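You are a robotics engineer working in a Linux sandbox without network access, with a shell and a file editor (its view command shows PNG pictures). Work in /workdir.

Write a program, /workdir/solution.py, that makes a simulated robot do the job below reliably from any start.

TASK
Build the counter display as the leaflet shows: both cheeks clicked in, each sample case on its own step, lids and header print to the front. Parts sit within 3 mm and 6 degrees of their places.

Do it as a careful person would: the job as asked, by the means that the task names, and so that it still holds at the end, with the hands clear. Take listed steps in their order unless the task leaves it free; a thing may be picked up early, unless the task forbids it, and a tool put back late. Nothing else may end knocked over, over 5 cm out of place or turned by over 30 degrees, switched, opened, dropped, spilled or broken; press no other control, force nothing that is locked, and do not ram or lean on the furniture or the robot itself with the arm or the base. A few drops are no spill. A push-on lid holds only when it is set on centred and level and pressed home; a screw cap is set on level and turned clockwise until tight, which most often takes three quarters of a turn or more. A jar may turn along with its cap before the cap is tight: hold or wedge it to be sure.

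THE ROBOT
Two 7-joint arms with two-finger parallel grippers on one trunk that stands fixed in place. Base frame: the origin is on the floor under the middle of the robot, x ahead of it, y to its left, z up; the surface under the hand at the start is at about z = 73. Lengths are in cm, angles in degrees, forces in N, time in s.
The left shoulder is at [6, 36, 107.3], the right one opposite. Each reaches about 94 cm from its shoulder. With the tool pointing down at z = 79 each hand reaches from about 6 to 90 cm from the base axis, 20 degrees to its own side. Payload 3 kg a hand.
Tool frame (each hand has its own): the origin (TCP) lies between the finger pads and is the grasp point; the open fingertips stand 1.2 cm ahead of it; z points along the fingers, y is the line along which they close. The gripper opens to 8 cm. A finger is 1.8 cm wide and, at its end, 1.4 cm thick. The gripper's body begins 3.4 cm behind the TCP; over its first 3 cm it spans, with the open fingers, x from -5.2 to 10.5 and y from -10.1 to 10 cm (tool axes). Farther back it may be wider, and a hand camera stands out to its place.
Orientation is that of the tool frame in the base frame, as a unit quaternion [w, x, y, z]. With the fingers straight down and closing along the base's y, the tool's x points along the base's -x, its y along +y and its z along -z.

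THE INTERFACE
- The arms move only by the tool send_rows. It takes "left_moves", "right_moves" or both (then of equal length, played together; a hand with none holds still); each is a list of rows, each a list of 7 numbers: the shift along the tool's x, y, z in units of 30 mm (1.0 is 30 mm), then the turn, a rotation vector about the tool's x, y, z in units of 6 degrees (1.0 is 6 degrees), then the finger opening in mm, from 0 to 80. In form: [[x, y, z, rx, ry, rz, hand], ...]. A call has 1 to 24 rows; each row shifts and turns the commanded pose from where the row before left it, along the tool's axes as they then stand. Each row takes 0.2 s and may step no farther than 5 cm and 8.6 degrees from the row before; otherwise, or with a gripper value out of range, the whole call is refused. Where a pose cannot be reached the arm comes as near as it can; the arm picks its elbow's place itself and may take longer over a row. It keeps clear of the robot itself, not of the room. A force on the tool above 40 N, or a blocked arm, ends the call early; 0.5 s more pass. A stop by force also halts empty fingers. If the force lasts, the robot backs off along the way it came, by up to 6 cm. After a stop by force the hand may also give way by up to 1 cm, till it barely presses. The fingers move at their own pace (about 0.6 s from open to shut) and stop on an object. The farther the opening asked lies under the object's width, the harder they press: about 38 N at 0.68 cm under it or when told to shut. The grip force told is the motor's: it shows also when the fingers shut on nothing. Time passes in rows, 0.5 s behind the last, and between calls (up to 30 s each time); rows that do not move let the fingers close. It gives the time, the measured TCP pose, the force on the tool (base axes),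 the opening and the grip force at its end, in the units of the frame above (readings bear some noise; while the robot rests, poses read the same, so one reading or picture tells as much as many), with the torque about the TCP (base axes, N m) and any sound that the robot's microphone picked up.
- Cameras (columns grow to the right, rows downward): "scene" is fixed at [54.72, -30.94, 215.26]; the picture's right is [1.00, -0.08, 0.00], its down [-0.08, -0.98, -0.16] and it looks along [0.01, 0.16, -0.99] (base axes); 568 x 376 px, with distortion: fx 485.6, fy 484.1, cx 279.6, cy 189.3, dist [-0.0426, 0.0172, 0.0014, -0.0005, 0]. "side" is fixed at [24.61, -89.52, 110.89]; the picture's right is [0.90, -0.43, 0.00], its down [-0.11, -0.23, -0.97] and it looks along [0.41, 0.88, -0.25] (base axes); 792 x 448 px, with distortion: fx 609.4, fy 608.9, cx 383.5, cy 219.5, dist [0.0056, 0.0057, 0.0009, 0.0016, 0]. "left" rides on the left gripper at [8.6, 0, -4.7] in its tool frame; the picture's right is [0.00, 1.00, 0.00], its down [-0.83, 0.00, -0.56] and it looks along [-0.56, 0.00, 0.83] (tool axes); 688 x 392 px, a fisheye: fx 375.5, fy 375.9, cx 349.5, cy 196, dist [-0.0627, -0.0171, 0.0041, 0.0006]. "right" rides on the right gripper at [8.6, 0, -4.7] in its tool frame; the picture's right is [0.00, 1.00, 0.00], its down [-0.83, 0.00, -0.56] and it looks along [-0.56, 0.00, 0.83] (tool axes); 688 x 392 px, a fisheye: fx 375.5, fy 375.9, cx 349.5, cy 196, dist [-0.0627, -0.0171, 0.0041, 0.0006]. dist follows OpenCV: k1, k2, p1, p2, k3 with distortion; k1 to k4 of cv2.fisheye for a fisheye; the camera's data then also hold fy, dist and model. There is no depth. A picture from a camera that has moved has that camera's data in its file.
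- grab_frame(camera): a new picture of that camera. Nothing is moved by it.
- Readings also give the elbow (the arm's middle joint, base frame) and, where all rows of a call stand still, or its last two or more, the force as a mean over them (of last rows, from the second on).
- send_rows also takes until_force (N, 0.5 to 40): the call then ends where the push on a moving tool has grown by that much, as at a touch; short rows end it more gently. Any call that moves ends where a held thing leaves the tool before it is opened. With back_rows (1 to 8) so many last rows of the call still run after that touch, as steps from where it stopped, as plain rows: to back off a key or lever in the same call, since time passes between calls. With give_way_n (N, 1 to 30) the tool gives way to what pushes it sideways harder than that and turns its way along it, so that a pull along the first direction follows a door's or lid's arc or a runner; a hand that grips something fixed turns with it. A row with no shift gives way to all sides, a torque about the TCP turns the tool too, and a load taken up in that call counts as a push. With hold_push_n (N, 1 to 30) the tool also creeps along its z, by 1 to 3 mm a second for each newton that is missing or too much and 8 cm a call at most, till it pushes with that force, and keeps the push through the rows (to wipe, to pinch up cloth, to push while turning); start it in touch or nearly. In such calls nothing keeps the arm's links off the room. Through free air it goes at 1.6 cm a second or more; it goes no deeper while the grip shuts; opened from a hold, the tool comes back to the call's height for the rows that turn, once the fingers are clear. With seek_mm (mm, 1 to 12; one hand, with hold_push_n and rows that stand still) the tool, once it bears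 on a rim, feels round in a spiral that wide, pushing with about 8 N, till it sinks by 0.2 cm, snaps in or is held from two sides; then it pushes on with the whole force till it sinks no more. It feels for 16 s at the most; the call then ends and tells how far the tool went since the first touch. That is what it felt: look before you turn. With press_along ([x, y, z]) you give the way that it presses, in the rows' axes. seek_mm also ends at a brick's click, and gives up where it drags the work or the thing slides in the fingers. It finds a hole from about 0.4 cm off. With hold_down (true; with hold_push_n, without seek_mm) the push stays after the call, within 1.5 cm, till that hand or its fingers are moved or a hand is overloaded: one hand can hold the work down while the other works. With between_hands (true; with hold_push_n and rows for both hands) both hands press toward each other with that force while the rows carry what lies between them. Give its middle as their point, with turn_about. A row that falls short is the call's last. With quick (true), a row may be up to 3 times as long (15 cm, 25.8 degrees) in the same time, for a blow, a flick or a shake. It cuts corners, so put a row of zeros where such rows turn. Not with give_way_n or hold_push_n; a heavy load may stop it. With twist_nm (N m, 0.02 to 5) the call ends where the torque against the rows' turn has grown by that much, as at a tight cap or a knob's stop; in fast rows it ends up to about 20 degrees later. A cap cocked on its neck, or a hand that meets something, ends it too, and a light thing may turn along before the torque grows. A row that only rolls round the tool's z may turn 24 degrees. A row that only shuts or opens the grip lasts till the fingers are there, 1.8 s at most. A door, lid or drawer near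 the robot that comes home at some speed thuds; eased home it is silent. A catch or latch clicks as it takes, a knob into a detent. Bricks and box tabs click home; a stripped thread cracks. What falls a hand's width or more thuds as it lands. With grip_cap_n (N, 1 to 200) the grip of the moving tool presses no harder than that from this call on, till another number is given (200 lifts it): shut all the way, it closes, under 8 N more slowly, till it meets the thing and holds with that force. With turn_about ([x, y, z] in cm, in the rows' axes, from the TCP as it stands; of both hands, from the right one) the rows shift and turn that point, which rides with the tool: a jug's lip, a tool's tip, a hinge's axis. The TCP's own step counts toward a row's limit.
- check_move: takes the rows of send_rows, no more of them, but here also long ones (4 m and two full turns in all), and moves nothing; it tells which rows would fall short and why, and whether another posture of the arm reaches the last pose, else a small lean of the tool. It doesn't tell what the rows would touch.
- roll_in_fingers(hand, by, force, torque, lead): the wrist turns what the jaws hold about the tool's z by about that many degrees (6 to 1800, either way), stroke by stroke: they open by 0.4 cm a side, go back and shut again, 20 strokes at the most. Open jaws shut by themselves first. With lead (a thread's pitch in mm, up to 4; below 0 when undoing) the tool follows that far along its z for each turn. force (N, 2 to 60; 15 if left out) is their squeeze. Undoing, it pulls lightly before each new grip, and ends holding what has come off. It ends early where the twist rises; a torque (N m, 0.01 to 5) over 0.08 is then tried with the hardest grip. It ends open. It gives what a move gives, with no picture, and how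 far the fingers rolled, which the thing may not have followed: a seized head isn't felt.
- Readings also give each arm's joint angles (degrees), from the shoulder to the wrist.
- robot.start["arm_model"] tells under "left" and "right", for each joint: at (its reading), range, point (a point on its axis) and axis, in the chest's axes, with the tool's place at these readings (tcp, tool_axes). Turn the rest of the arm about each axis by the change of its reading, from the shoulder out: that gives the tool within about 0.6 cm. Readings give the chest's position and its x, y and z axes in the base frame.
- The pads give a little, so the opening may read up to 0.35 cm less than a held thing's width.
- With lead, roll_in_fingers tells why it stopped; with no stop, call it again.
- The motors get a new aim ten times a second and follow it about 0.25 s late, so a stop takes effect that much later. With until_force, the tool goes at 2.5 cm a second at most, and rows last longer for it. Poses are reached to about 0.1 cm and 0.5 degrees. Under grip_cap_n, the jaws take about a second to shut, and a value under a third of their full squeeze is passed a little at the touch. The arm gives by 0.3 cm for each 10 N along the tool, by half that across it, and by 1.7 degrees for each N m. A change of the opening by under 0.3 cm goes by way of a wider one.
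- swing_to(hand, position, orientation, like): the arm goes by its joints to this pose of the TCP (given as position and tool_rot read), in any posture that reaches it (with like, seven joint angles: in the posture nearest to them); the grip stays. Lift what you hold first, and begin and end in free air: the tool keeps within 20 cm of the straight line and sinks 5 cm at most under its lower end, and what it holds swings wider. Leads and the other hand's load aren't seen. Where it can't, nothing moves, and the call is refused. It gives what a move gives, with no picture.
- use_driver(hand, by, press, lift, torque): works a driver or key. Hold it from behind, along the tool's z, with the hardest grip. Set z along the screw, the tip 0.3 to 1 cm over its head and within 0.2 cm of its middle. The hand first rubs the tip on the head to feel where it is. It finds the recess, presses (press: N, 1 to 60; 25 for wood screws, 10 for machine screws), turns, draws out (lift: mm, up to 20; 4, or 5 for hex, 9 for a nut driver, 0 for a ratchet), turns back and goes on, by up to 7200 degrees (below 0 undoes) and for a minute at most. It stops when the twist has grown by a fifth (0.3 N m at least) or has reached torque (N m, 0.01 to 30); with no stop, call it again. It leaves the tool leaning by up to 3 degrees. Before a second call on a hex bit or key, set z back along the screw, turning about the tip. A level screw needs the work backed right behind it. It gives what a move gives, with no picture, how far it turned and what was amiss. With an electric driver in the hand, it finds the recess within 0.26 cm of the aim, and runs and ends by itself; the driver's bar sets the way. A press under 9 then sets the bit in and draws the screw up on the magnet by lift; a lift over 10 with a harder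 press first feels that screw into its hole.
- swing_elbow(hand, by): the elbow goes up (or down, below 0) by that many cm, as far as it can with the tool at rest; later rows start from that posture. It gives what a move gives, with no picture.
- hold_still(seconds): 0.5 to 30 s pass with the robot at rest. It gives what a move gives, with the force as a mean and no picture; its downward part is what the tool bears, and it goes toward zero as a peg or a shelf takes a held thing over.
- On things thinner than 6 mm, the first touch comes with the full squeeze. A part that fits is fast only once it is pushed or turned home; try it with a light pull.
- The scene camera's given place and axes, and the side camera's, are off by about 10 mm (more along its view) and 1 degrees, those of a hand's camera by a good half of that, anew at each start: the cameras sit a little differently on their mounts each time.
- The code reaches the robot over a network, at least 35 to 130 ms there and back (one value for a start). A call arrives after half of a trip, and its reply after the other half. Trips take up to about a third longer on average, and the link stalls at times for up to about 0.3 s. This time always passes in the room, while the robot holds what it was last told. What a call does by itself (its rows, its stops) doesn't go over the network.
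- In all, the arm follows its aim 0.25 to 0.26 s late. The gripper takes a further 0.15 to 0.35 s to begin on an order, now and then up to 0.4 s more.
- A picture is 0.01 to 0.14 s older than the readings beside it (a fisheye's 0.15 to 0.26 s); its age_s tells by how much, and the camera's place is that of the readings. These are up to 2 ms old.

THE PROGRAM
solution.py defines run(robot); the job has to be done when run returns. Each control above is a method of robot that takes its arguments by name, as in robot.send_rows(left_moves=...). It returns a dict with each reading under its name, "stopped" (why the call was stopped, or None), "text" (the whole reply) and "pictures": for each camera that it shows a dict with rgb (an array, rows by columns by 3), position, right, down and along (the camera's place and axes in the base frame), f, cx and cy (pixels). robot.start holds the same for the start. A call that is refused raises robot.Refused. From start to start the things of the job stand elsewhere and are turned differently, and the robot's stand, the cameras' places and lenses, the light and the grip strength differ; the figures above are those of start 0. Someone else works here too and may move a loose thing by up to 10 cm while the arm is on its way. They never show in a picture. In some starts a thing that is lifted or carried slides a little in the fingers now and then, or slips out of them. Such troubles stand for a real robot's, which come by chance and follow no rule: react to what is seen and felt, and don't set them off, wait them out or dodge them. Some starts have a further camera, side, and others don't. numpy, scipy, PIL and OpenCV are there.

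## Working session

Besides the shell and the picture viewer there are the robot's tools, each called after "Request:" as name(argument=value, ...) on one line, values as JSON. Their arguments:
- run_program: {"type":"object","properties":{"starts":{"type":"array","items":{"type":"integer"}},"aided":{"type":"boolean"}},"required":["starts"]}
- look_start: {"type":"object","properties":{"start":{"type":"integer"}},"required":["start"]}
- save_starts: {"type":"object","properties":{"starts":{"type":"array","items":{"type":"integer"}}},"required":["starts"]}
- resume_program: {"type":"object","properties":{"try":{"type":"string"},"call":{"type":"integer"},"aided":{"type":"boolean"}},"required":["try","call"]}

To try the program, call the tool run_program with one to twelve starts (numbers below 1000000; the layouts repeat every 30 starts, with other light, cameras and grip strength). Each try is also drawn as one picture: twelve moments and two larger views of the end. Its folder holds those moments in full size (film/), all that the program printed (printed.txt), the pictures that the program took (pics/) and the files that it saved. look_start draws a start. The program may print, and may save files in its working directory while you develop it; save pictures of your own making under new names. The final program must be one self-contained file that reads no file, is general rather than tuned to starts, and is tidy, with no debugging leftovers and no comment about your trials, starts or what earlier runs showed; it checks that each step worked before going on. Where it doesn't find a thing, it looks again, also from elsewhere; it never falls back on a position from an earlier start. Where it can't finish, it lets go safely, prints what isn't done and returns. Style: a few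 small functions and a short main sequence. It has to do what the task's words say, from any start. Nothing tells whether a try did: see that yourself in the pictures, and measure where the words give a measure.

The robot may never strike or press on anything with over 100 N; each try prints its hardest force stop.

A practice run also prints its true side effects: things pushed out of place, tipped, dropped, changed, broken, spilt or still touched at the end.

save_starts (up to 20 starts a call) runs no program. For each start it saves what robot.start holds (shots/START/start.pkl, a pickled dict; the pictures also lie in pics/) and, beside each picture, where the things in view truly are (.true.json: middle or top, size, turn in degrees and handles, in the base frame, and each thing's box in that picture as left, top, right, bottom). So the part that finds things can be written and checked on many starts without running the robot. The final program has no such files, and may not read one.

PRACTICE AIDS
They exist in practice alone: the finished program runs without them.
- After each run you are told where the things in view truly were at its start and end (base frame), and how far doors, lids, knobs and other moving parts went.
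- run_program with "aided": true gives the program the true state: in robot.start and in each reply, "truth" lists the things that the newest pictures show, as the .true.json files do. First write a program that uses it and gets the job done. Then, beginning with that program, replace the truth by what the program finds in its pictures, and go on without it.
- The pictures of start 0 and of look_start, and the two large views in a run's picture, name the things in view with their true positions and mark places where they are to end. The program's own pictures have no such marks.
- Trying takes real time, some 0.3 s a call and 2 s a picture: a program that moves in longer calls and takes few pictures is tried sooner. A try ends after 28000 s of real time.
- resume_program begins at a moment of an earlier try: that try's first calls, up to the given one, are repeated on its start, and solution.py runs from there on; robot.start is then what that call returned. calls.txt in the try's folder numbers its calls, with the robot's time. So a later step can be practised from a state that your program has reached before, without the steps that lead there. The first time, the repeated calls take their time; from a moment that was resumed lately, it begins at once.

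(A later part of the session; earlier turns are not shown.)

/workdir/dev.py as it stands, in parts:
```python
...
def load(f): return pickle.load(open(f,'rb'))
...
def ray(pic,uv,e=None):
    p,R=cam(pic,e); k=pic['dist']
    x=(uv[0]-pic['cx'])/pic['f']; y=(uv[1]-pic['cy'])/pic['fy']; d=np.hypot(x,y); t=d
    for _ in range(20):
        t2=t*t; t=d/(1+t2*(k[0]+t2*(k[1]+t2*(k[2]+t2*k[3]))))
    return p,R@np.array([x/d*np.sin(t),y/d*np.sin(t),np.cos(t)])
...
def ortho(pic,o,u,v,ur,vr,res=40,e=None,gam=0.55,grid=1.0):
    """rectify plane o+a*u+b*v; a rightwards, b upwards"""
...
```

View /workdir/v/a.png

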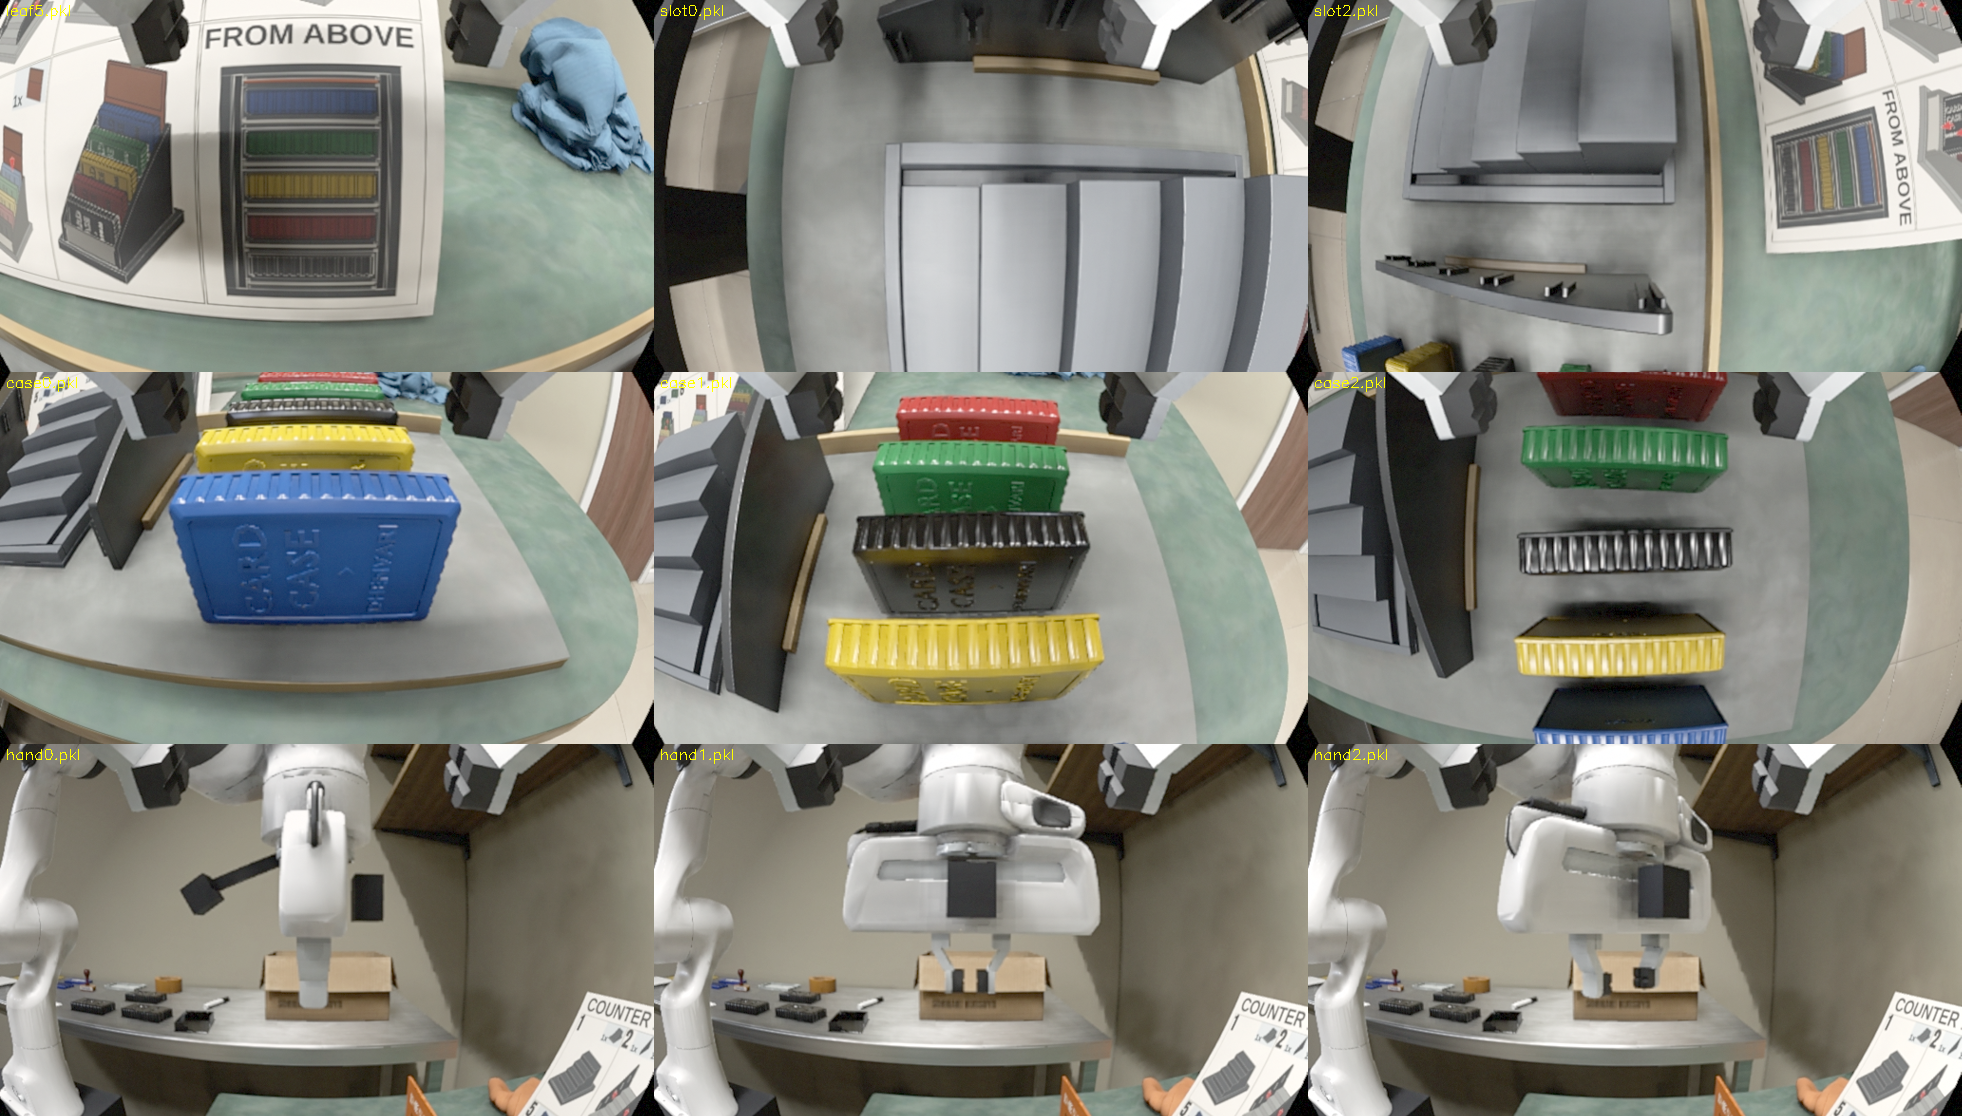

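View /workdir/v/b.png

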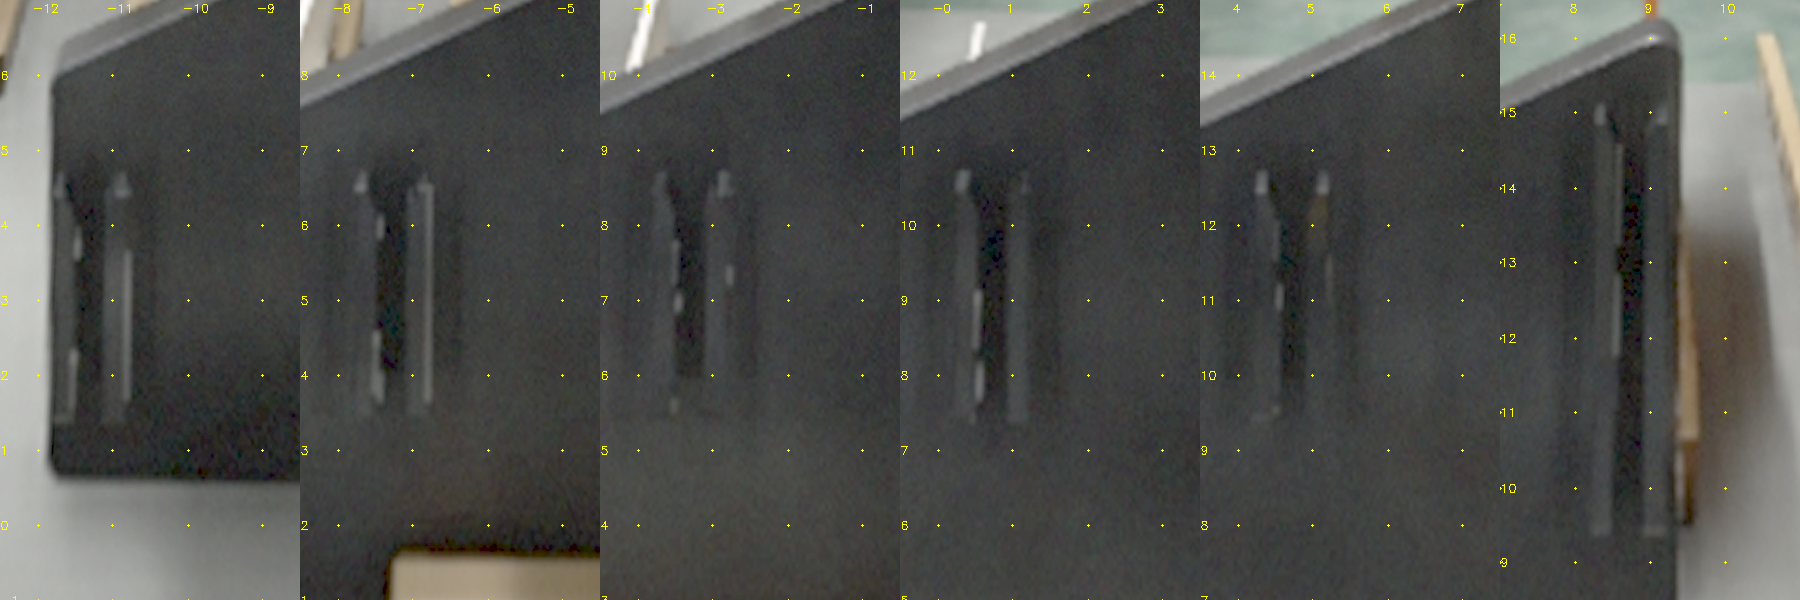

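```bash
cd /workdir; cat > vis.py <<'EOF'
import numpy as np, cv2, pickle, math
from scipy.spatial.transform import Rotation
from scipy.optimize import least_squares

def pose(xyz=(0, 0, 0), rot=(0, 0, 0)):
    T = np.eye(4)
    T[:3, :3] = Rotation.from_rotvec(np.radians(rot)).as_matrix()
    T[:3, 3] = xyz
    return T
inv=np.linalg.inv
def apply(T, P): return np.asarray(P) @ T[:3, :3].T + T[:3, 3]

def prism(profile, y0, y1):
    """planes (n, d) with n.p<=d ; profile counter-clockwise in (x,z)"""
    a=np.array(profile,float); b=np.roll(a,-1,0)
    n=np.stack([b[:,1]-a[:,1],0*a[:,0],a[:,0]-b[:,0]],1); n/=np.linalg.norm(n,axis=1)[:,None]
    d=n[:,0]*a[:,0]+n[:,2]*a[:,1]
    return np.vstack([np.c_[n,d],[0,1,0,max(y0,y1)],[0,-1,0,-min(y0,y1)]])
def rect(x0,x1,z0,z1): return [(x0,z0),(x1,z0),(x1,z1),(x0,z1)]
def box(x0,x1,y0,y1,z0,z1): return prism(rect(x0,x1,z0,z1),y0,y1)
def prism_edges(profile,y0,y1):
    E=[]
    for a,b in zip(profile,profile[1:]+profile[:1]):
        E.append(((a[0],y0,a[1]),(a[0],y1,a[1])))
        for y in (y0,y1): E.append(((a[0],y,a[1]),(b[0],y,b[1])))
    return E
class Shape:
    def __init__(s,solids,edges,gap=0.5,trim=0.35):
        s.solids=solids; s.edges=edges; P=[];D=[];I=[]
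        for i,(a,b) in enumerate(np.array(edges,float)):
            L=np.linalg.norm(b-a)
            if L<2*trim: t=np.array([L/2])
            else: t=np.linspace(trim,L-trim,int((L-2*trim)/gap)+1)
            d=(b-a)/L
            P+=list(a+t[:,None]*d); D+=[d]*len(t); I+=[i]*len(t)
        s.P=np.array(P);s.D=np.array(D);s.I=np.array(I)
def hidden(eye,P,solids):
    v=eye-P; v0=P+v/np.linalg.norm(v,axis=1)[:,None]*0.06; v=eye-v0
    out=np.zeros(len(P),bool)
    for S in solids:
        num=S[:,3]-0.002-v0@S[:,:3].T; den=v@S[:,:3].T
        t=num/np.where(abs(den)<1e-9,1e-9,den)
        out|=np.where(den<=-1e-9,t,0).max(1)<np.where(den>-1e-9,t,1).min(1).clip(None,1)
    return out
MOUNT=np.eye(4); MOUNT[:3,:3]=np.array([[0,1,0],[-0.8271,0,-0.5621],[-0.5621,0,0.8271]]).T; MOUNT[:3,3]=[8.6,0,-4.7]
def finger_solids(w):
    out=[]
    for s in (1,-1):
        out+=[box(-1.3,1.3,s*(w/2-0.4),s*(w/2+1.8),-1.3,1.6),box(-1.5,1.5,s*(w/2-0.2),s*(w/2+3.0),-5,-0.5)]
    return out
class View:
    def __init__(s,pic,hand,width=8.0):
        s.pic=pic; s.hand=hand; s.width=width
        s.rgb=pic['rgb'].astype(np.float32)
        s.T=np.eye(4); s.T[:3,:3]=Rotation.from_matrix(np.array([pic['right'],pic['down'],pic['along']]).T).as_matrix(); s.T[:3,3]=pic['position']
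        s.tool=s.T@inv(MOUNT)
    def pixels(s,Q):
        k=s.pic['dist']; r=np.hypot(Q[...,0],Q[...,1])+1e-9; t=np.arctan2(r,Q[...,2]); t2=t*t
        d=t*(1+t2*(k[0]+t2*(k[1]+t2*(k[2]+t2*k[3]))))/r
        uv=np.stack([s.pic['f']*Q[...,0]*d+s.pic['cx'],s.pic['fy']*Q[...,1]*d+s.pic['cy']],-1)
        uv[t>1.05]=-1000
        return uv
    def inside(s,uv,m=6):
        h,w=s.rgb.shape[:2]
        return (uv[...,0]>m)&(uv[...,0]<w-1-m)&(uv[...,1]>m)&(uv[...,1]<h-1-m)
    def sample(s,uv):
        m=uv.reshape(len(uv),-1,2).astype(np.float32)
        return cv2.remap(s.rgb,m[...,0],m[...,1],cv2.INTER_CUBIC,borderMode=cv2.BORDER_REPLICATE).reshape(*uv.shape[:-1],3)
def outline(view,cam,shape,T,world):
    M=inv(cam)@T
    uv=view.pixels(apply(M,shape.P)); tan=view.pixels(apply(M,shape.P+0.02*shape.D))-uv
    L=np.linalg.norm(tan,axis=1); ok=view.inside(uv)&(L>0.02)&(L<20)
    idx=np.flatnonzero(ok)
    for sol,W in world+[(finger_solids(view.width),view.tool)]:
        Wi=inv(W)
        idx=idx[~hidden(apply(Wi,cam[:3,3]),apply(Wi@T,shape.P[idx]),sol)]
    tan=tan[idx]/L[idx,None]
    return idx,uv[idx],tan
def find_edges(view,uv,tan,reach,floor=1.5):
    nrm=np.stack([-tan[:,1],tan[:,0]],1)
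    s=np.arange(-reach-1.5,reach+1.51,0.5); k=np.arange(-3,4)
    prof=view.sample(uv[:,None,None]+s[None,:,None,None]*nrm[:,None,None]+k[None,None,:,None]*tan[:,None,None]).mean(2)
    g=np.linalg.norm(prof[:,4:]-prof[:,:-4],axis=2)/2/3**.5; s=s[2:-2]
    a,b,c=g[:,:-2],g[:,1:-1],g[:,2:]; s=s[1:-1]
    score=np.where((b>=a)&(b>c)&(b>floor),np.minimum(b,12)**.5*np.exp(-(s/reach)**2),0)
    j=score.argmax(1); i=np.arange(len(j))
    a,b,c=a[i,j],b[i,j],c[i,j]
    off=s[j]+0.25*(a-c)/np.minimum(a-2*b+c,-1e-6)
    return score[i,j]>0,uv+off[:,None]*nrm,nrm,np.minimum(b/6,1)
def draw(view,cam,items,world,sc=2,gam=0.6):
    im=(255*(view.pic['rgb'][:,:,::-1]/255.)**gam).astype(np.uint8)
    im=cv2.resize(im,None,fx=sc,fy=sc,interpolation=cv2.INTER_CUBIC)
    for shape,T in items:
        idx,uv,tan=outline(view,cam,shape,T,world)
        for u in uv: cv2.circle(im,tuple(int(round(x*16)) for x in (u+.5)*sc-.5),14,(0,0,255),-1,cv2.LINE_AA,4)
    return im
EOF
cat > geo.py <<'EOF'
from vis import *
import glob
G=dict(L=11.6,W=8.8,H=1.8,rf=10.75,rb=10.75,ri=7.6,sw=6.6,x0=-10.5,x1=-6.5,pitch=4.0,xe=10.6,z0=1.8,rise=2.0,
  cl=10.65,ct=0.4,ch0=6.0,ch1=15.7,lt=0.15,lw=6.55,lh=3.8)
def foot(g):
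    L,W,H,ri,sw=g['L'],g['W'],g['H'],g['ri'],g['sw']
    xs=[g['x0']]+[g['x1']+g['pitch']*i for i in range(4)]+[g['xe']]; zs=[g['z0']+g['rise']*i for i in range(5)]
    S=[box(-L,L,-W,W,0,0.6),box(-L,-g['rf'],-W,W,0,H),box(g['rb'],L,-W,W,0,H),box(-L,L,ri,W,0,H),box(-L,L,-W,-ri,0,H)]
    S+=[box(xs[i],xs[5],-sw,sw,0,zs[i]) for i in range(5)]
    E=[((-L,-W,H),(-L,W,H)),((L,-W,H),(L,W,H)),((-g['rf'],-ri,H),(-g['rf'],ri,H)),((g['rb'],-ri,H),(g['rb'],ri,H))]
    for s in (1,-1):
        E+=[((-L,s*W,H),(L,s*W,H)),((-g['rf'],s*ri,H),(g['rb'],s*ri,H))]
        for i in range(5):
            E.append(((xs[i],s*sw,zs[i]),(xs[i+1],s*sw,zs[i])))
            if i: E.append(((xs[i],s*sw,zs[i-1]),(xs[i],s*sw,zs[i])))
    for i in range(5):
        E.append(((xs[i],-sw,zs[i]),(xs[i],sw,zs[i])))
        E.append(((xs[i+1],-sw,zs[i]),(xs[i+1],sw,zs[i])))
    return S,E
def cheek(g):
    pr=[(-g['cl'],0),(g['cl'],0),(g['cl'],g['ch1']),(-g['cl'],g['ch0'])]
    E=[e for e in prism_edges(pr,-g['ct'],g['ct']) if max(e[0][2],e[1][2])>0 and e[0][1]==e[1][1]]
    return [prism(pr,-g['ct'],g['ct'])],E
def lip(g):
    pr=rect(-g['lt'],g['lt'],0,g['lh'])
    return [prism(pr,-g['lw'],g['lw'])],[e for e in prism_edges(pr,-g['lw'],g['lw']) if max(e[0][2],e[1][2])>0 and e[0][0]==e[1][0]]
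if __name__=='__main__':
    names=['003_start4/'+n for n in 'top0 top1 top2 fr0 chk0 chk1 chk2 side0'.split()]+['004_start4/'+n for n in 'rail0 rail1 rail3 rail4 rail5 chk3 slot0 slot1 slot2 case1 case2 case3'.split()]
    V=[View(pickle.load(open('runs/'+n+'.pkl','rb'))['pic'],'right') for n in names]
    P=dict(G); P.update(fx=57.8,fy=0.5,fz=74.2,fa=0,lx=56.8,ly=15.0,rx=56.8,ry=-14.0,px=43.3,py=28,pp=4.6,e0=0,e1=0,e2=0,e3=0,e4=0,e5=0,lr=0,rr=0,cx=0,cy=0,f=0)
    def bodies(p):
        B=[(foot(p),pose([p['fx'],p['fy'],p['fz']],[0,0,p['fa']])),(cheek(p),pose([p['lx'],p['ly'],p['fz']],[p['lr'],0,0])),(cheek(p),pose([p['rx'],p['ry'],p['fz']],[p['rr'],0,0]))]
        B+=[(lip(p),pose([p['px']+p['pp']*i,p['py'],p['fz']])) for i in range(5)]
        return B
    def cam(v,p): return v.T@pose([p['e0'],p['e1'],p['e2']],[p['e3'],p['e4'],p['e5']])
    free0='fx fy fz fa lx ly rx ry px py e0 e1 e2 e3 e4 e5'.split()
    for it,reach in enumerate([12,8,6,4,4,3,3,2,2,2]):
        free=free0 if it<3 else free0+[k for k in G if k not in('H','pitch','rise')]+['lr','rr','pitch','rise']
        B=bodies(P); world=[(g[0],T) for g,T in B]; obs=[]
        SH=[Shape(*g) for g,T in B]
        for v in V:
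            for bi,(g,T) in enumerate(B):
                sh=SH[bi]; idx,uv,tan=outline(v,cam(v,P),sh,T,world)
                if not len(idx): continue
                ok,m,n,w=find_edges(v,uv,tan,reach)
                E=np.array(g[1]); I=sh.I[idx[ok]]
                t=np.linalg.norm(sh.P[idx[ok]]-E[I,0],axis=1)/np.linalg.norm(E[I,1]-E[I,0],axis=1)
                obs.append((v,bi,I,t[:,None],m[ok],n[ok],w[ok]))
        def res(x,split=False):
            p=dict(P); p.update(zip(free,x)); B=bodies(p); EE=[np.array(g[1]) for g,T in B]; r=[]
            C={id(v):inv(cam(v,p)) for v in V}
            for v,bi,I,t,m,n,w in obs:
                E=EE[bi]; r.append(((v.pixels(apply(C[id(v)]@B[bi][1],E[I,0]*(1-t)+E[I,1]*t))-m)*n).sum(1)*w)
            return r if split else np.concatenate(r)
        s=least_squares(res,[P[k] for k in free],loss='cauchy',f_scale=reach/6,max_nfev=12,diff_step=None)
        P.update(zip(free,s.x)); print(reach,len(s.fun),np.median(abs(s.fun)))
    print({k:round(float(v),3) for k,v in P.items()})
    r=res(s.x,True)
    for v,n in zip(V,names):
        a=[x for x,o in zip(r,obs) if o[0] is v]
        if a: a=np.concatenate(a); print(n,len(a),np.round(np.median(abs(a)),2))
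    pickle.dump(P,open('P4.pkl','wb'))
    B=bodies(P); world=[(g[0],T) for g,T in B]
    ims=[draw(V[i],cam(V[i],P),[(Shape(*g),T) for g,T in B],world,1.4)[::-1,::-1] for i in (1,5,14,16)]
    cv2.imwrite('v/a.png',np.vstack([np.hstack(ims[:2]),np.hstack(ims[2:])]))
EOF
time python3 geo.py
```

```text
12 10072 1.3506110940645826
8 10087 0.7546890522672426
6 10103 0.6569351937165021
4 10057 0.45546971848786155
4 10252 0.42864324154430766
3 10200 0.40824609353120944
3 10195 0.40806193701574267
2 10035 0.38309149715368307
2 10029 0.3804068562014178
2 10021 0.3780148718315835
{'L': 11.536, 'W': 8.807, 'H': 1.8, 'rf': 10.768, 'rb': 18.25, 'ri': 7.672, 'sw': 6.531, 'x0': -10.573, 'x1': -6.561, 'pitch': 3.976, 'xe': 10.568, 'z0': 1.752, 'rise': 2.021, 'cl': 10.63, 'ct': 0.392, 'ch0': 5.569, 'ch1': 15.802, 'lt': 0.173, 'lw': 6.504, 'lh': 3.795, 'fx': 57.789, 'fy': 0.415, 'fz': 74.134, 'fa': 0.087, 'lx': 56.784, 'ly': 14.986, 'rx': 56.777, 'ry': -14.149, 'px': 43.273, 'py': 27.843, 'pp': 4.6, 'e0': -0.086, 'e1': -0.225, 'e2': 0.224, 'e3': 0.268, 'e4': -0.47, 'e5': -0.413, 'lr': 0.403, 'rr': -0.165, 'cx': 0.0, 'cy': 0.0, 'f': 0.0}
003_start4/top0 916 0.64
003_start4/top1 636 0.31
003_start4/top2 908 0.65
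003_start4/fr0 773 0.26
003_start4/chk0 639 0.83
003_start4/chk1 571 0.86
003_start4/chk2 506 0.48
003_start4/side0 555 0.51
004_start4/rail0 349 0.25
004_start4/rail1 355 0.24
004_start4/rail3 337 0.17
004_start4/rail4 338 0.21
004_start4/rail5 335 0.24
004_start4/chk3 663 0.22
004_start4/slot0 381 0.31
004_start4/slot1 466 0.42
004_start4/slot2 428 0.32
004_start4/case1 342 0.35
004_start4/case2 389 0.49
004_start4/case3 134 0.25
real	1m8.776s
user	1m17.957s
sys	0m0.559s
```

View /workdir/v/a.png

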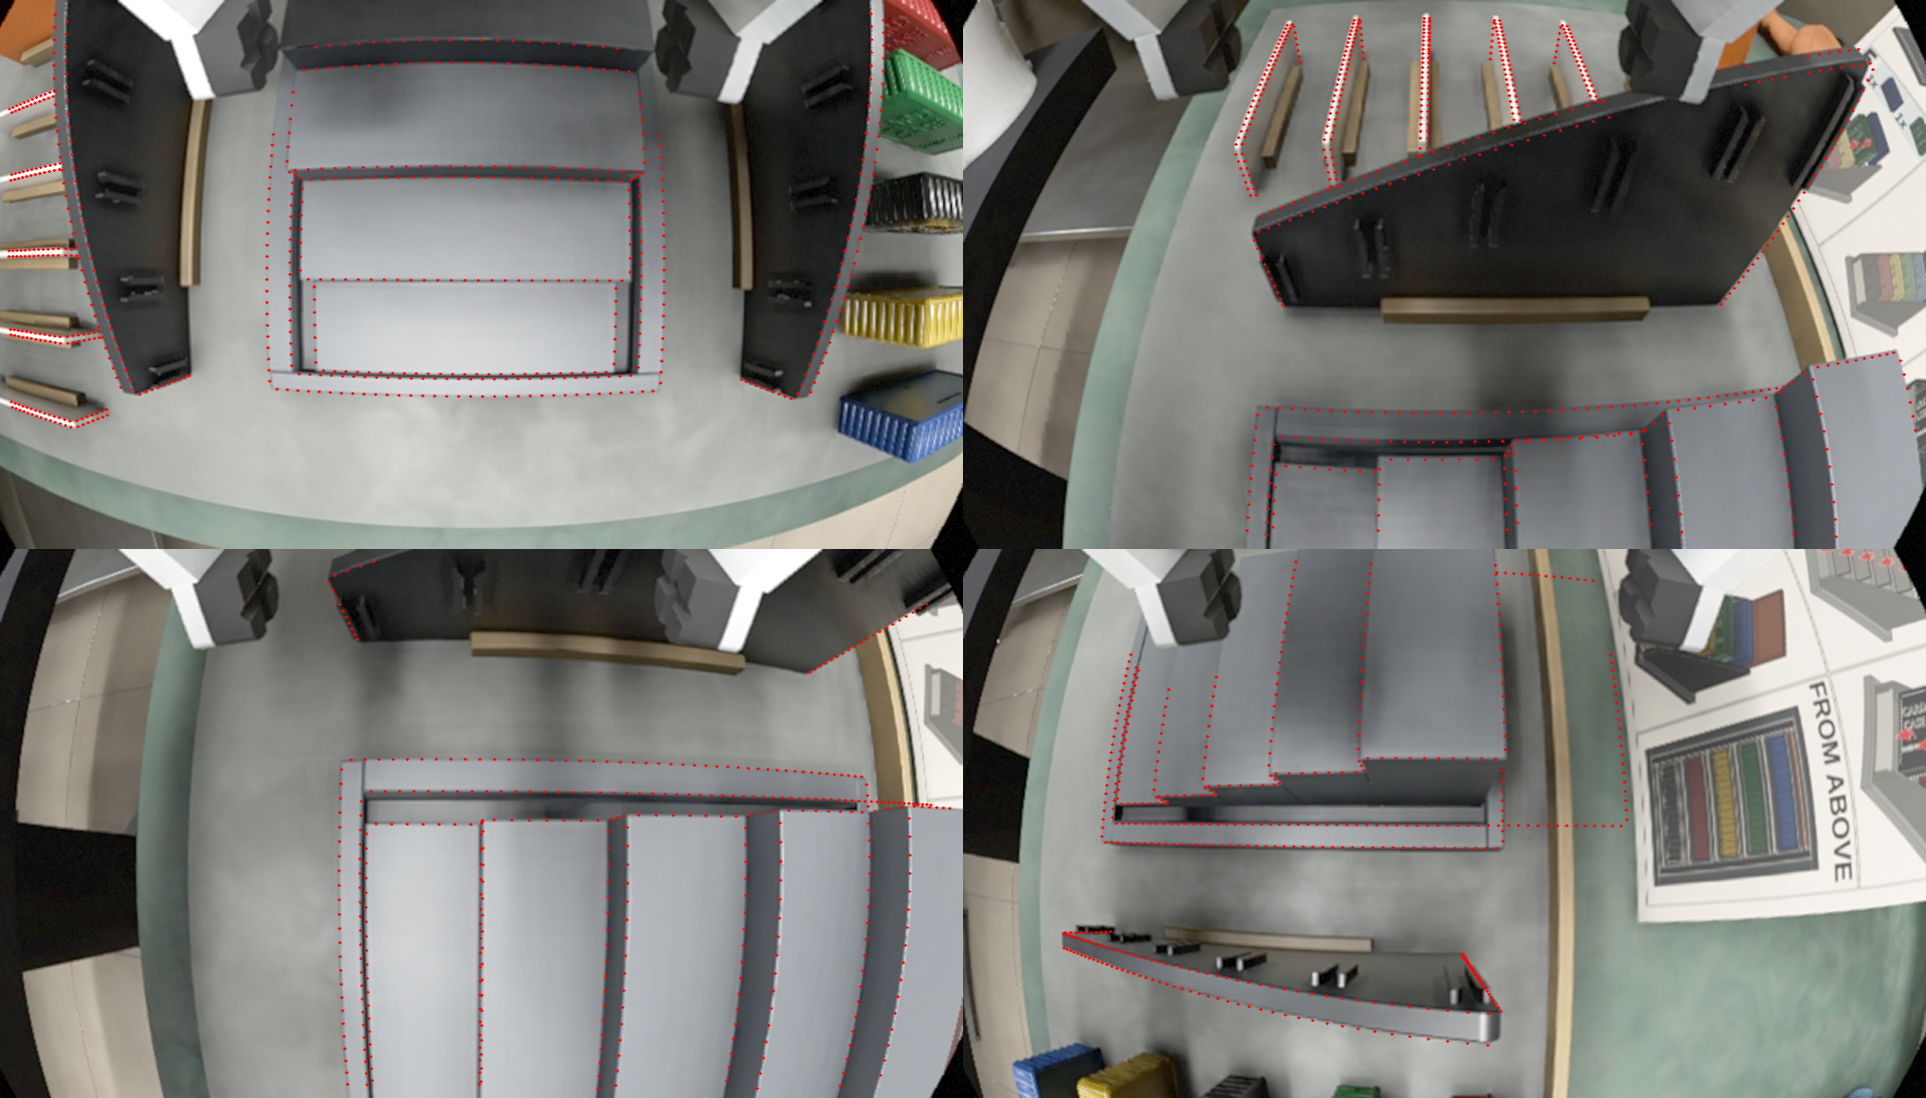

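```bash
cd /workdir; python3 -c "
from dev import *
R='runs/004_start4/'
e=np.array([-0.086,-0.225,0.224,0.268,-0.47,-0.413])
a=load(R+'hand0.pkl'); o=np.array(a['last']['left_position'])
i1=ortho(a['pic'],o,[1,0,0],[0,0,1],(-12,8),(-2,16),res=36,e=e,gam=0.8)
a=load(R+'hand1.pkl'); o=np.array(a['last']['left_position'])
i2=ortho(a['pic'],o+[0,-1,0],[1,0,0],[0,0,1],(-12,12),(-2,16),res=36,e=e,gam=0.8)
cv2.imwrite('v/a.png',np.hstack([i1,i2]))
p=load(R+'leaf5.pkl')['pic']
def m(x,y): return (687-x/0.95,391-y/0.95)
# leaflet plane: find by making panel rectangular
from scipy.optimize import least_squares
c=[m(220,68),m(401,65),m(396,296),m(227,295)]
def quad(x):
    n=np.array([-np.sin(x[0])*np.cos(x[1]),np.sin(x[0])*np.sin(x[1]),np.cos(x[0])]); Q=[]
    for uv in c:
        o,d=ray(p,uv,e); Q.append(o+d*(-15/(d@n)))
    return np.array(Q),n
def r(x):
    Q,n=quad(x); return list((Q[1]-Q[0])-(Q[2]-Q[3]))+[(Q[1]-Q[0])@(Q[3]-Q[0])/10]
x=least_squares(r,[1,0]).x; Q,n=quad(x); print(np.degrees(x),np.linalg.norm(Q[1]-Q[0])/np.linalg.norm(Q[3]-Q[0]),17.6/23.2)
u=(Q[1]-Q[0])/17.6; v=(Q[0]-Q[3])/23.2
cv2.imwrite('v/b.png',ortho(p,Q.mean(0),v,-u,(-12.5,12.5),(-9.5,9.5),res=55,e=e,gam=0.5))
"
```

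```text
[60.60340213  1.29731036] 0.7614260760081604 0.7586206896551725
```

View /workdir/v/a.png

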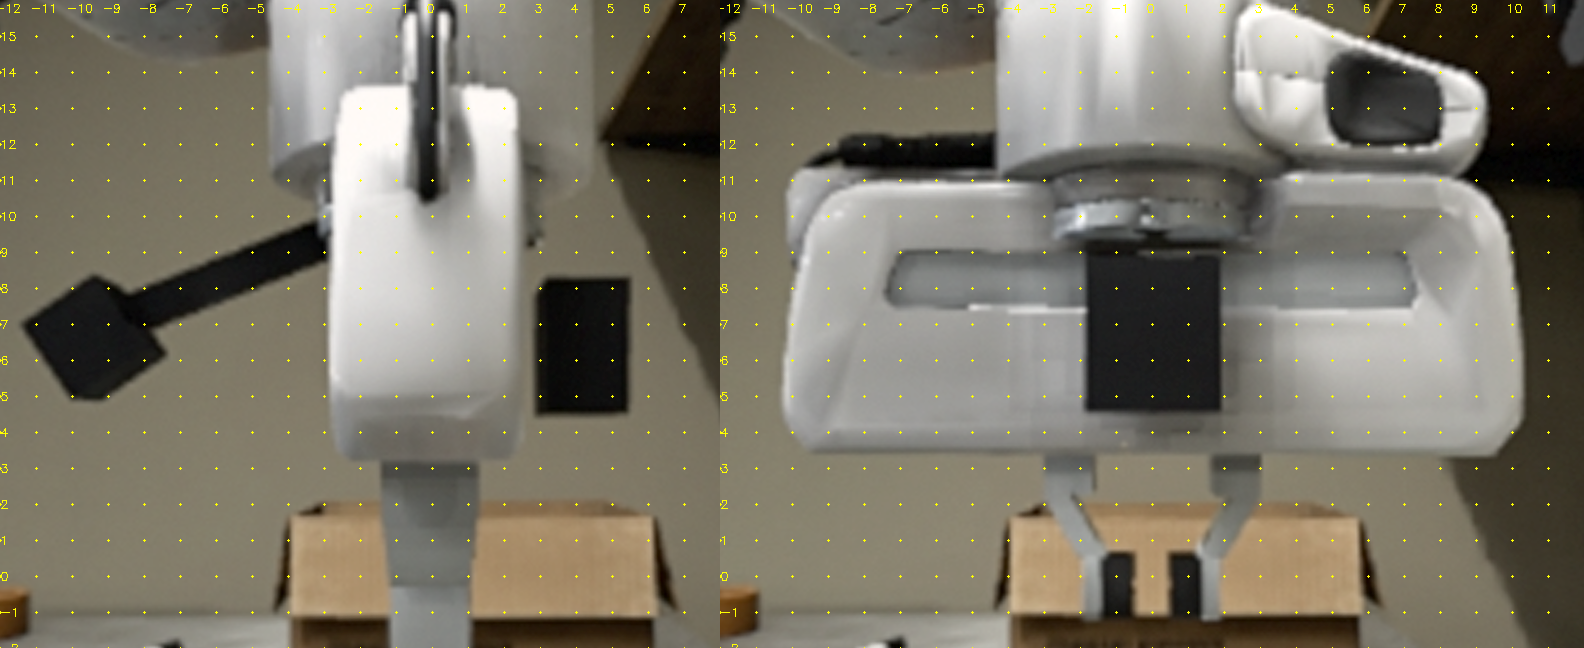

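View /workdir/v/b.png

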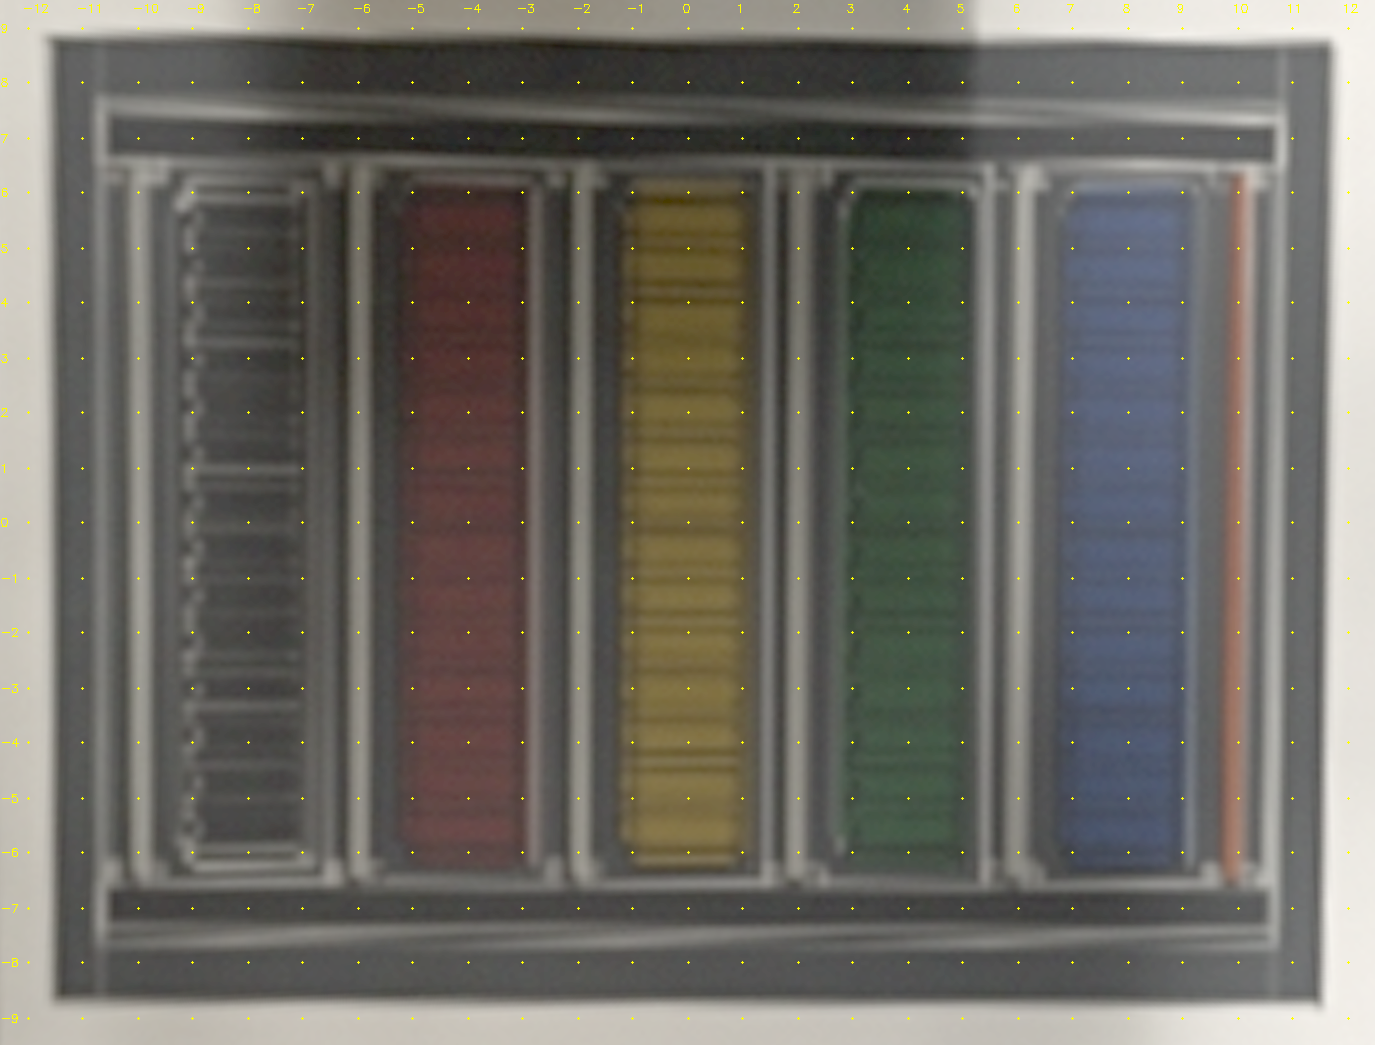

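```bash
cd /workdir; cat > exp1.py <<'EOF'
import numpy as np, math, pickle
from scipy.spatial.transform import Rotation
inv=np.linalg.inv
def pose(xyz=(0, 0, 0), rot=(0, 0, 0)):
    T = np.eye(4)
    T[:3, :3] = Rotation.from_rotvec(np.radians(rot)).as_matrix()
    T[:3, 3] = xyz
    return T
def vec(T): return np.r_[T[:3,3],np.degrees(Rotation.from_matrix(T[:3,:3]).as_rotvec())]
def tool(xyz,yaw=0,lean=0):
    return pose(xyz,(0,0,yaw))@pose(rot=(0,180-lean,0))
def up(T,d): return pose((0,0,d))@T
class Arm:
    def __init__(s,robot,name):
        s.robot=robot;s.name=name;s.opening=80;s.read(robot.start);s.aim=s.at.copy()
    def read(s,r):
        s.r=r;q=r[s.name+'_tool_rot']; s.at=pose(r[s.name+'_position']); s.at[:3,:3]=Rotation.from_quat(q[1:]+q[:1]).as_matrix()
    def go(s,*path,opening=None,step=4.0,rest=0,tag='',**k):
        if opening is not None: s.opening=opening
        rows=[]
        for T in path:
            d=vec(inv(s.aim)@T); n=max(1,math.ceil(np.linalg.norm(d[:3])/step),math.ceil(np.linalg.norm(d[3:])/8))
            for i in range(n):
                rows.append([*(pose(rot=d[3:]*i/n)[:3,:3].T@d[:3]/n/3),*(d[3:]/n/6),s.opening])
            s.aim=T
        rows+=[[0,0,0,0,0,0,s.opening]]*rest
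        rows=[[float(x) for x in r] for r in rows]
        for i in range(0,len(rows),24):
            s.read(s.robot.send_rows(**{s.name+'_moves':rows[i:i+24]},**k))
            if s.r['stopped']: break
        h=s.name;r=s.r
        e=np.r_[s.at[:3,3]-s.aim[:3,3],vec(s.at@inv(s.aim))[3:]]
        extra=[l for l in r['text'].split('\n') if not l.startswith(('left_','right_','chest','t:','left joints','right joints'))]
        print(h[0],tag,np.round(s.at[:3,3],2),'e',np.round(e,2).tolist(),'F',r[h+'_ft_force'],r[h+'_ft_torque'],'w',r[h+'_width'],r[h+'_grip_force'],'t',r['t'],extra or '')
        if r['stopped']: s.aim=s.at.copy()
        return r
    def snap(s,name):
        s.read(s.robot.hold_still(seconds=0.5))
        r=s.robot.grab_frame(camera=s.name)
        pickle.dump(dict(pic=r['pictures'][s.name],last={k:v for k,v in s.r.items() if k!='pictures'},truth=r.get('truth'),hand=s.name),open(name+'.pkl','wb'))
        return r.get('truth')
    def look(s,target,dist,yaw,lean):
        T=tool((0,0,0),yaw,lean)
        T[:3,3]=np.array(target)-T[:3,:3]@(np.array([8.6,0,-4.7])+dist*np.array([-0.562,0,0.827]))
        return s.go(T,tag='look')
def tr(r,name):
    t=r.get('truth') if isinstance(r,dict) and 'stopped' in r else r
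    if isinstance(t,dict): t=t.get('things',t)
    return [x for x in t if name in x['name']]
def show(r,name): print('    truth',[(x['name'],x['centre'],x['yaw'],x['tilt']) for x in tr(r,name)])
def run(robot):
    L,R=Arm(robot,'left'),Arm(robot,'right')
    F=np.array(tr(robot.start,'foot')[0]['centre']); F[2]=74.2
    for A,B,s in ((L,R,1),(R,L,-1)):
        B.go(tool(F+[-8,-s*25,32],s*45))
        g=tool(F+[-1.3,s*14.5,9.2],0,15)
        A.go(up(g,18),up(g,6),opening=30); A.go(g,step=2); A.snap('c%d_a'%s)
        A.go(opening=0,rest=5,tag='shut'); A.snap('c%d_b'%s)
        A.go(up(g,4),step=1,tag='lift')
        p=tool(F+[-0.3,s*7.1,9.2],0,15)
        A.go(up(p,4),step=2); A.go(up(p,2.5),step=1,rest=2); A.snap('c%d_c'%s)
        B.look(F+[-3,s*7,6],30,s*60,5); show(B.snap('c%d_d'%s),'cheek')
        A.go(up(p,0),step=0.3,until_force=5,tag='touch'); show(B.snap('c%d_e'%s),'cheek')
        for i in range(8):
            r=A.go(up(A.aim,-0.15),rest=2,tag='press')
            if r['stopped'] or r[A.name+'_ft_force'][2]>30: break
        show(B.snap('c%d_f'%s),'cheek')
        A.go(up(A.aim,0.6),rest=2,tag='unload')
        A.go(up(A.aim,0.6),rest=2,tag='pull')
        A.go(opening=24,rest=5,tag='open')
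        A.go(up(p,20)); show(B.snap('c%d_g'%s),'cheek')
EOF
cp exp1.py solution.py
```

```text
(no output)
```

Request:
run_program(starts=[4], aided=true)

```text
start 4: the program ran to its end; ended at 83 s after 70 calls; force stops 2, the hardest at 40 N; side effects: none; picture: runs/005_start4/film.png
truly, at the start (base frame, cm): display lip middle [43.3, 28.0, 76.1], turned -90.0 degrees; display lip middle [47.9, 28.0, 76.1], turned -90.0 degrees; display lip middle [52.5, 28.0, 76.1], turned -90.0 degrees; display lip middle [57.1, 28.0, 76.1], turned -90.0 degrees; display lip middle [61.7, 28.0, 76.1], turned -90.0 degrees; black sample case middle [55.5, -27.5, 78.2], turned -88.0 degrees; red sample case middle [67.7, -27.8, 78.2], turned -92.0 degrees; yellow sample case middle [49.4, -27.2, 78.2], turned -88.0 degrees; green sample case middle [61.6, -27.4, 78.2], turned -92.0 degrees; blue sample case middle [43.3, -27.9, 78.2], turned -88.0 degrees; header card middle [67.1, 28.0, 81.8], turned -90.0 degrees; left cheek middle [56.8, 14.8, 82.0], turned -90.0 degrees; right cheek middle [56.8, -13.8, 82.0], turned -90.0 degrees; stepped display foot middle [57.8, 0.5, 79.1], turned -90.0 degrees; display kit board middle [55.8, 0.5, 74.8], turned -90.0 degrees; leaflet middle [87.0, 8.8, 86.3], turned -90.0 degrees
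truly, at the end (base frame, cm): display lip middle [43.3, 28.0, 76.1], turned -90.0 degrees; display lip middle [47.9, 28.0, 76.1], turned -90.0 degrees; display lip middle [52.5, 28.0, 76.1], turned -90.0 degrees; display lip middle [57.1, 28.0, 76.1], turned -90.0 degrees; display lip middle [61.7, 28.0, 76.1], turned -90.0 degrees; black sample case middle [55.5, -27.5, 78.2], turned -88.0 degrees; red sample case middle [67.7, -27.8, 78.2], turned -92.0 degrees; yellow sample case middle [49.4, -27.2, 78.2], turned -88.0 degrees; green sample case middle [61.6, -27.4, 78.2], turned -92.0 degrees; blue sample case middle [43.3, -27.9, 78.2], turned -88.0 degrees; header card middle [67.1, 28.0, 81.8], turned -90.0 degrees; left cheek middle [57.9, 7.5, 82.6], turned -90.0 degrees; right cheek middle [57.9, -7.1, 83.8], turned -90.0 degrees; stepped display foot middle [57.8, 0.7, 79.1], turned -90.0 degrees; display kit board middle [55.8, 0.5, 74.8], turned -90.0 degrees; leaflet middle [87.0, 8.8, 86.3], turned -90.0 degrees
ine, as far along as the tool got"]
    truth [('left cheek', [57.9, 7.5, 82.6], -90.0, 0), ('right cheek', [57.9, -7.1, 83.8], -90.0, 0)]
r press [57.38 -7.25 85.36] e [0.02, 0.01, 0.14, 0.0, -0.11, 0.0] F [0.2, 0.1, 2.6] [0.01, -0.03, -0.03] w 0.78 41.2 t 65.9 ['stops so far: 1, the hardest at 40 N']
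r press [57.38 -7.29 85.36] e [0.02, -0.03, 0.29, 0.23, -0.11, 0.03] F [2.4, 1.2, 4.7] [0.07, -0.04, 0.01] w 0.78 41.1 t 67.3 ['stops so far: 1, the hardest at 40 N']
r press [57.38 -7.23 85.36] e [0.02, 0.03, 0.44, -0.11, -0.11, -0.01] F [1.1, -0.7, 9.9] [-0.06, 0.26, -0.05] w 0.79 41.3 t 68.5 ['stops so far: 1, the hardest at 40 N']
r press [57.38 -7.25 85.36] e [0.02, 0.01, 0.59, 0.0, -0.11, 0.0] F [1.3, -0.4, 12.2] [-0.01, 0.03, -0.02] w 0.77 41.1 t 69.7 ['stops so far: 1, the hardest at 40 N']
r press [57.37 -7.25 85.36] e [0.01, 0.01, 0.74, 0.0, -0.11, 0.0] F [0.8, 0.6, 13.7] [-0.02, 0.07, -0.03] w 0.77 41.3 t 70.8 ['stops so far: 1, the hardest at 40 N']
r press [57.37 -7.24 85.36] e [0.01, 0.02, 0.89, 0.0, -0.11, 0.0] F [0.4, -1.4, 20.4] [-0.03, 0.1, -0.05] w 0.77 40.9 t 72.0 ['stops so far: 1, the hardest at 40 N']
r press [57.37 -7.22 85.35] e [0.01, 0.04, 1.03, -0.02, -0.11, 0.11] F [0.6, -1.4, 22.2] [-0.14, 0.13, 0.01] w 0.8 41.2 t 73.2 ['stops so far: 1, the hardest at 40 N']
r press [57.36 -7.18 85.31] e [0.0, 0.08, 1.14, -0.02, -0.11, 0.11] F [0.8, -2.3, 26.8] [-0.14, 0.16, -0.03] w 0.8 40.5 t 74.4 ['stops so far: 1, the hardest at 40 N']
    truth [('left cheek', [57.9, 7.5, 82.6], -90.0, 0), ('right cheek', [57.9, -7.0, 83.8], -90.0, 1)]
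r unload [57.36 -7.2  85.32] e [0.0, 0.06, 0.55, 0.0, -0.11, 0.0] F [0.6, 0.0, 11.6] [-0.03, 0.06, -0.04] w 0.8 41.0 t 76.7 ['stops so far: 1, the hardest at 40 N']
r pull [57.32 -7.31 85.38] e [-0.04, -0.05, 0.01, 0.0, 0.11, -0.0] F [0.1, 0.4, -1.3] [-0.02, 0.04, 0.0] w 0.8 40.7 t 77.9 ['stops so far: 1, the hardest at 40 N']
r open [57.32 -7.31 85.37] e [-0.04, -0.05, 0.0, 0.0, 0.11, -0.0] F [-1.0, 0.0, 0.6] [0.0, 0.0, -0.04] w 2.38 0.1 t 79.8 ['stops so far: 1, the hardest at 40 N']
r  [57.76 -7.39 98.06] e [0.26, -0.79, -5.34, -1.21, 0.64, -1.32] F [1.8, 0.3, -0.6] [-0.03, 0.18, 0.01] w 2.38 0.0 t 81.4 ['stops so far: 2, the hardest at 40 N', 'stopped in row 5 (left hand): the force on the tool passed its limit at 40 N (the readings are from after the stop); the commanded pose is now the measured one']
    truth [('left cheek', [57.9, 7.5, 82.6], -90.0, 0), ('right cheek', [57.9, -7.1, 83.8], -90.0, 0)]
```

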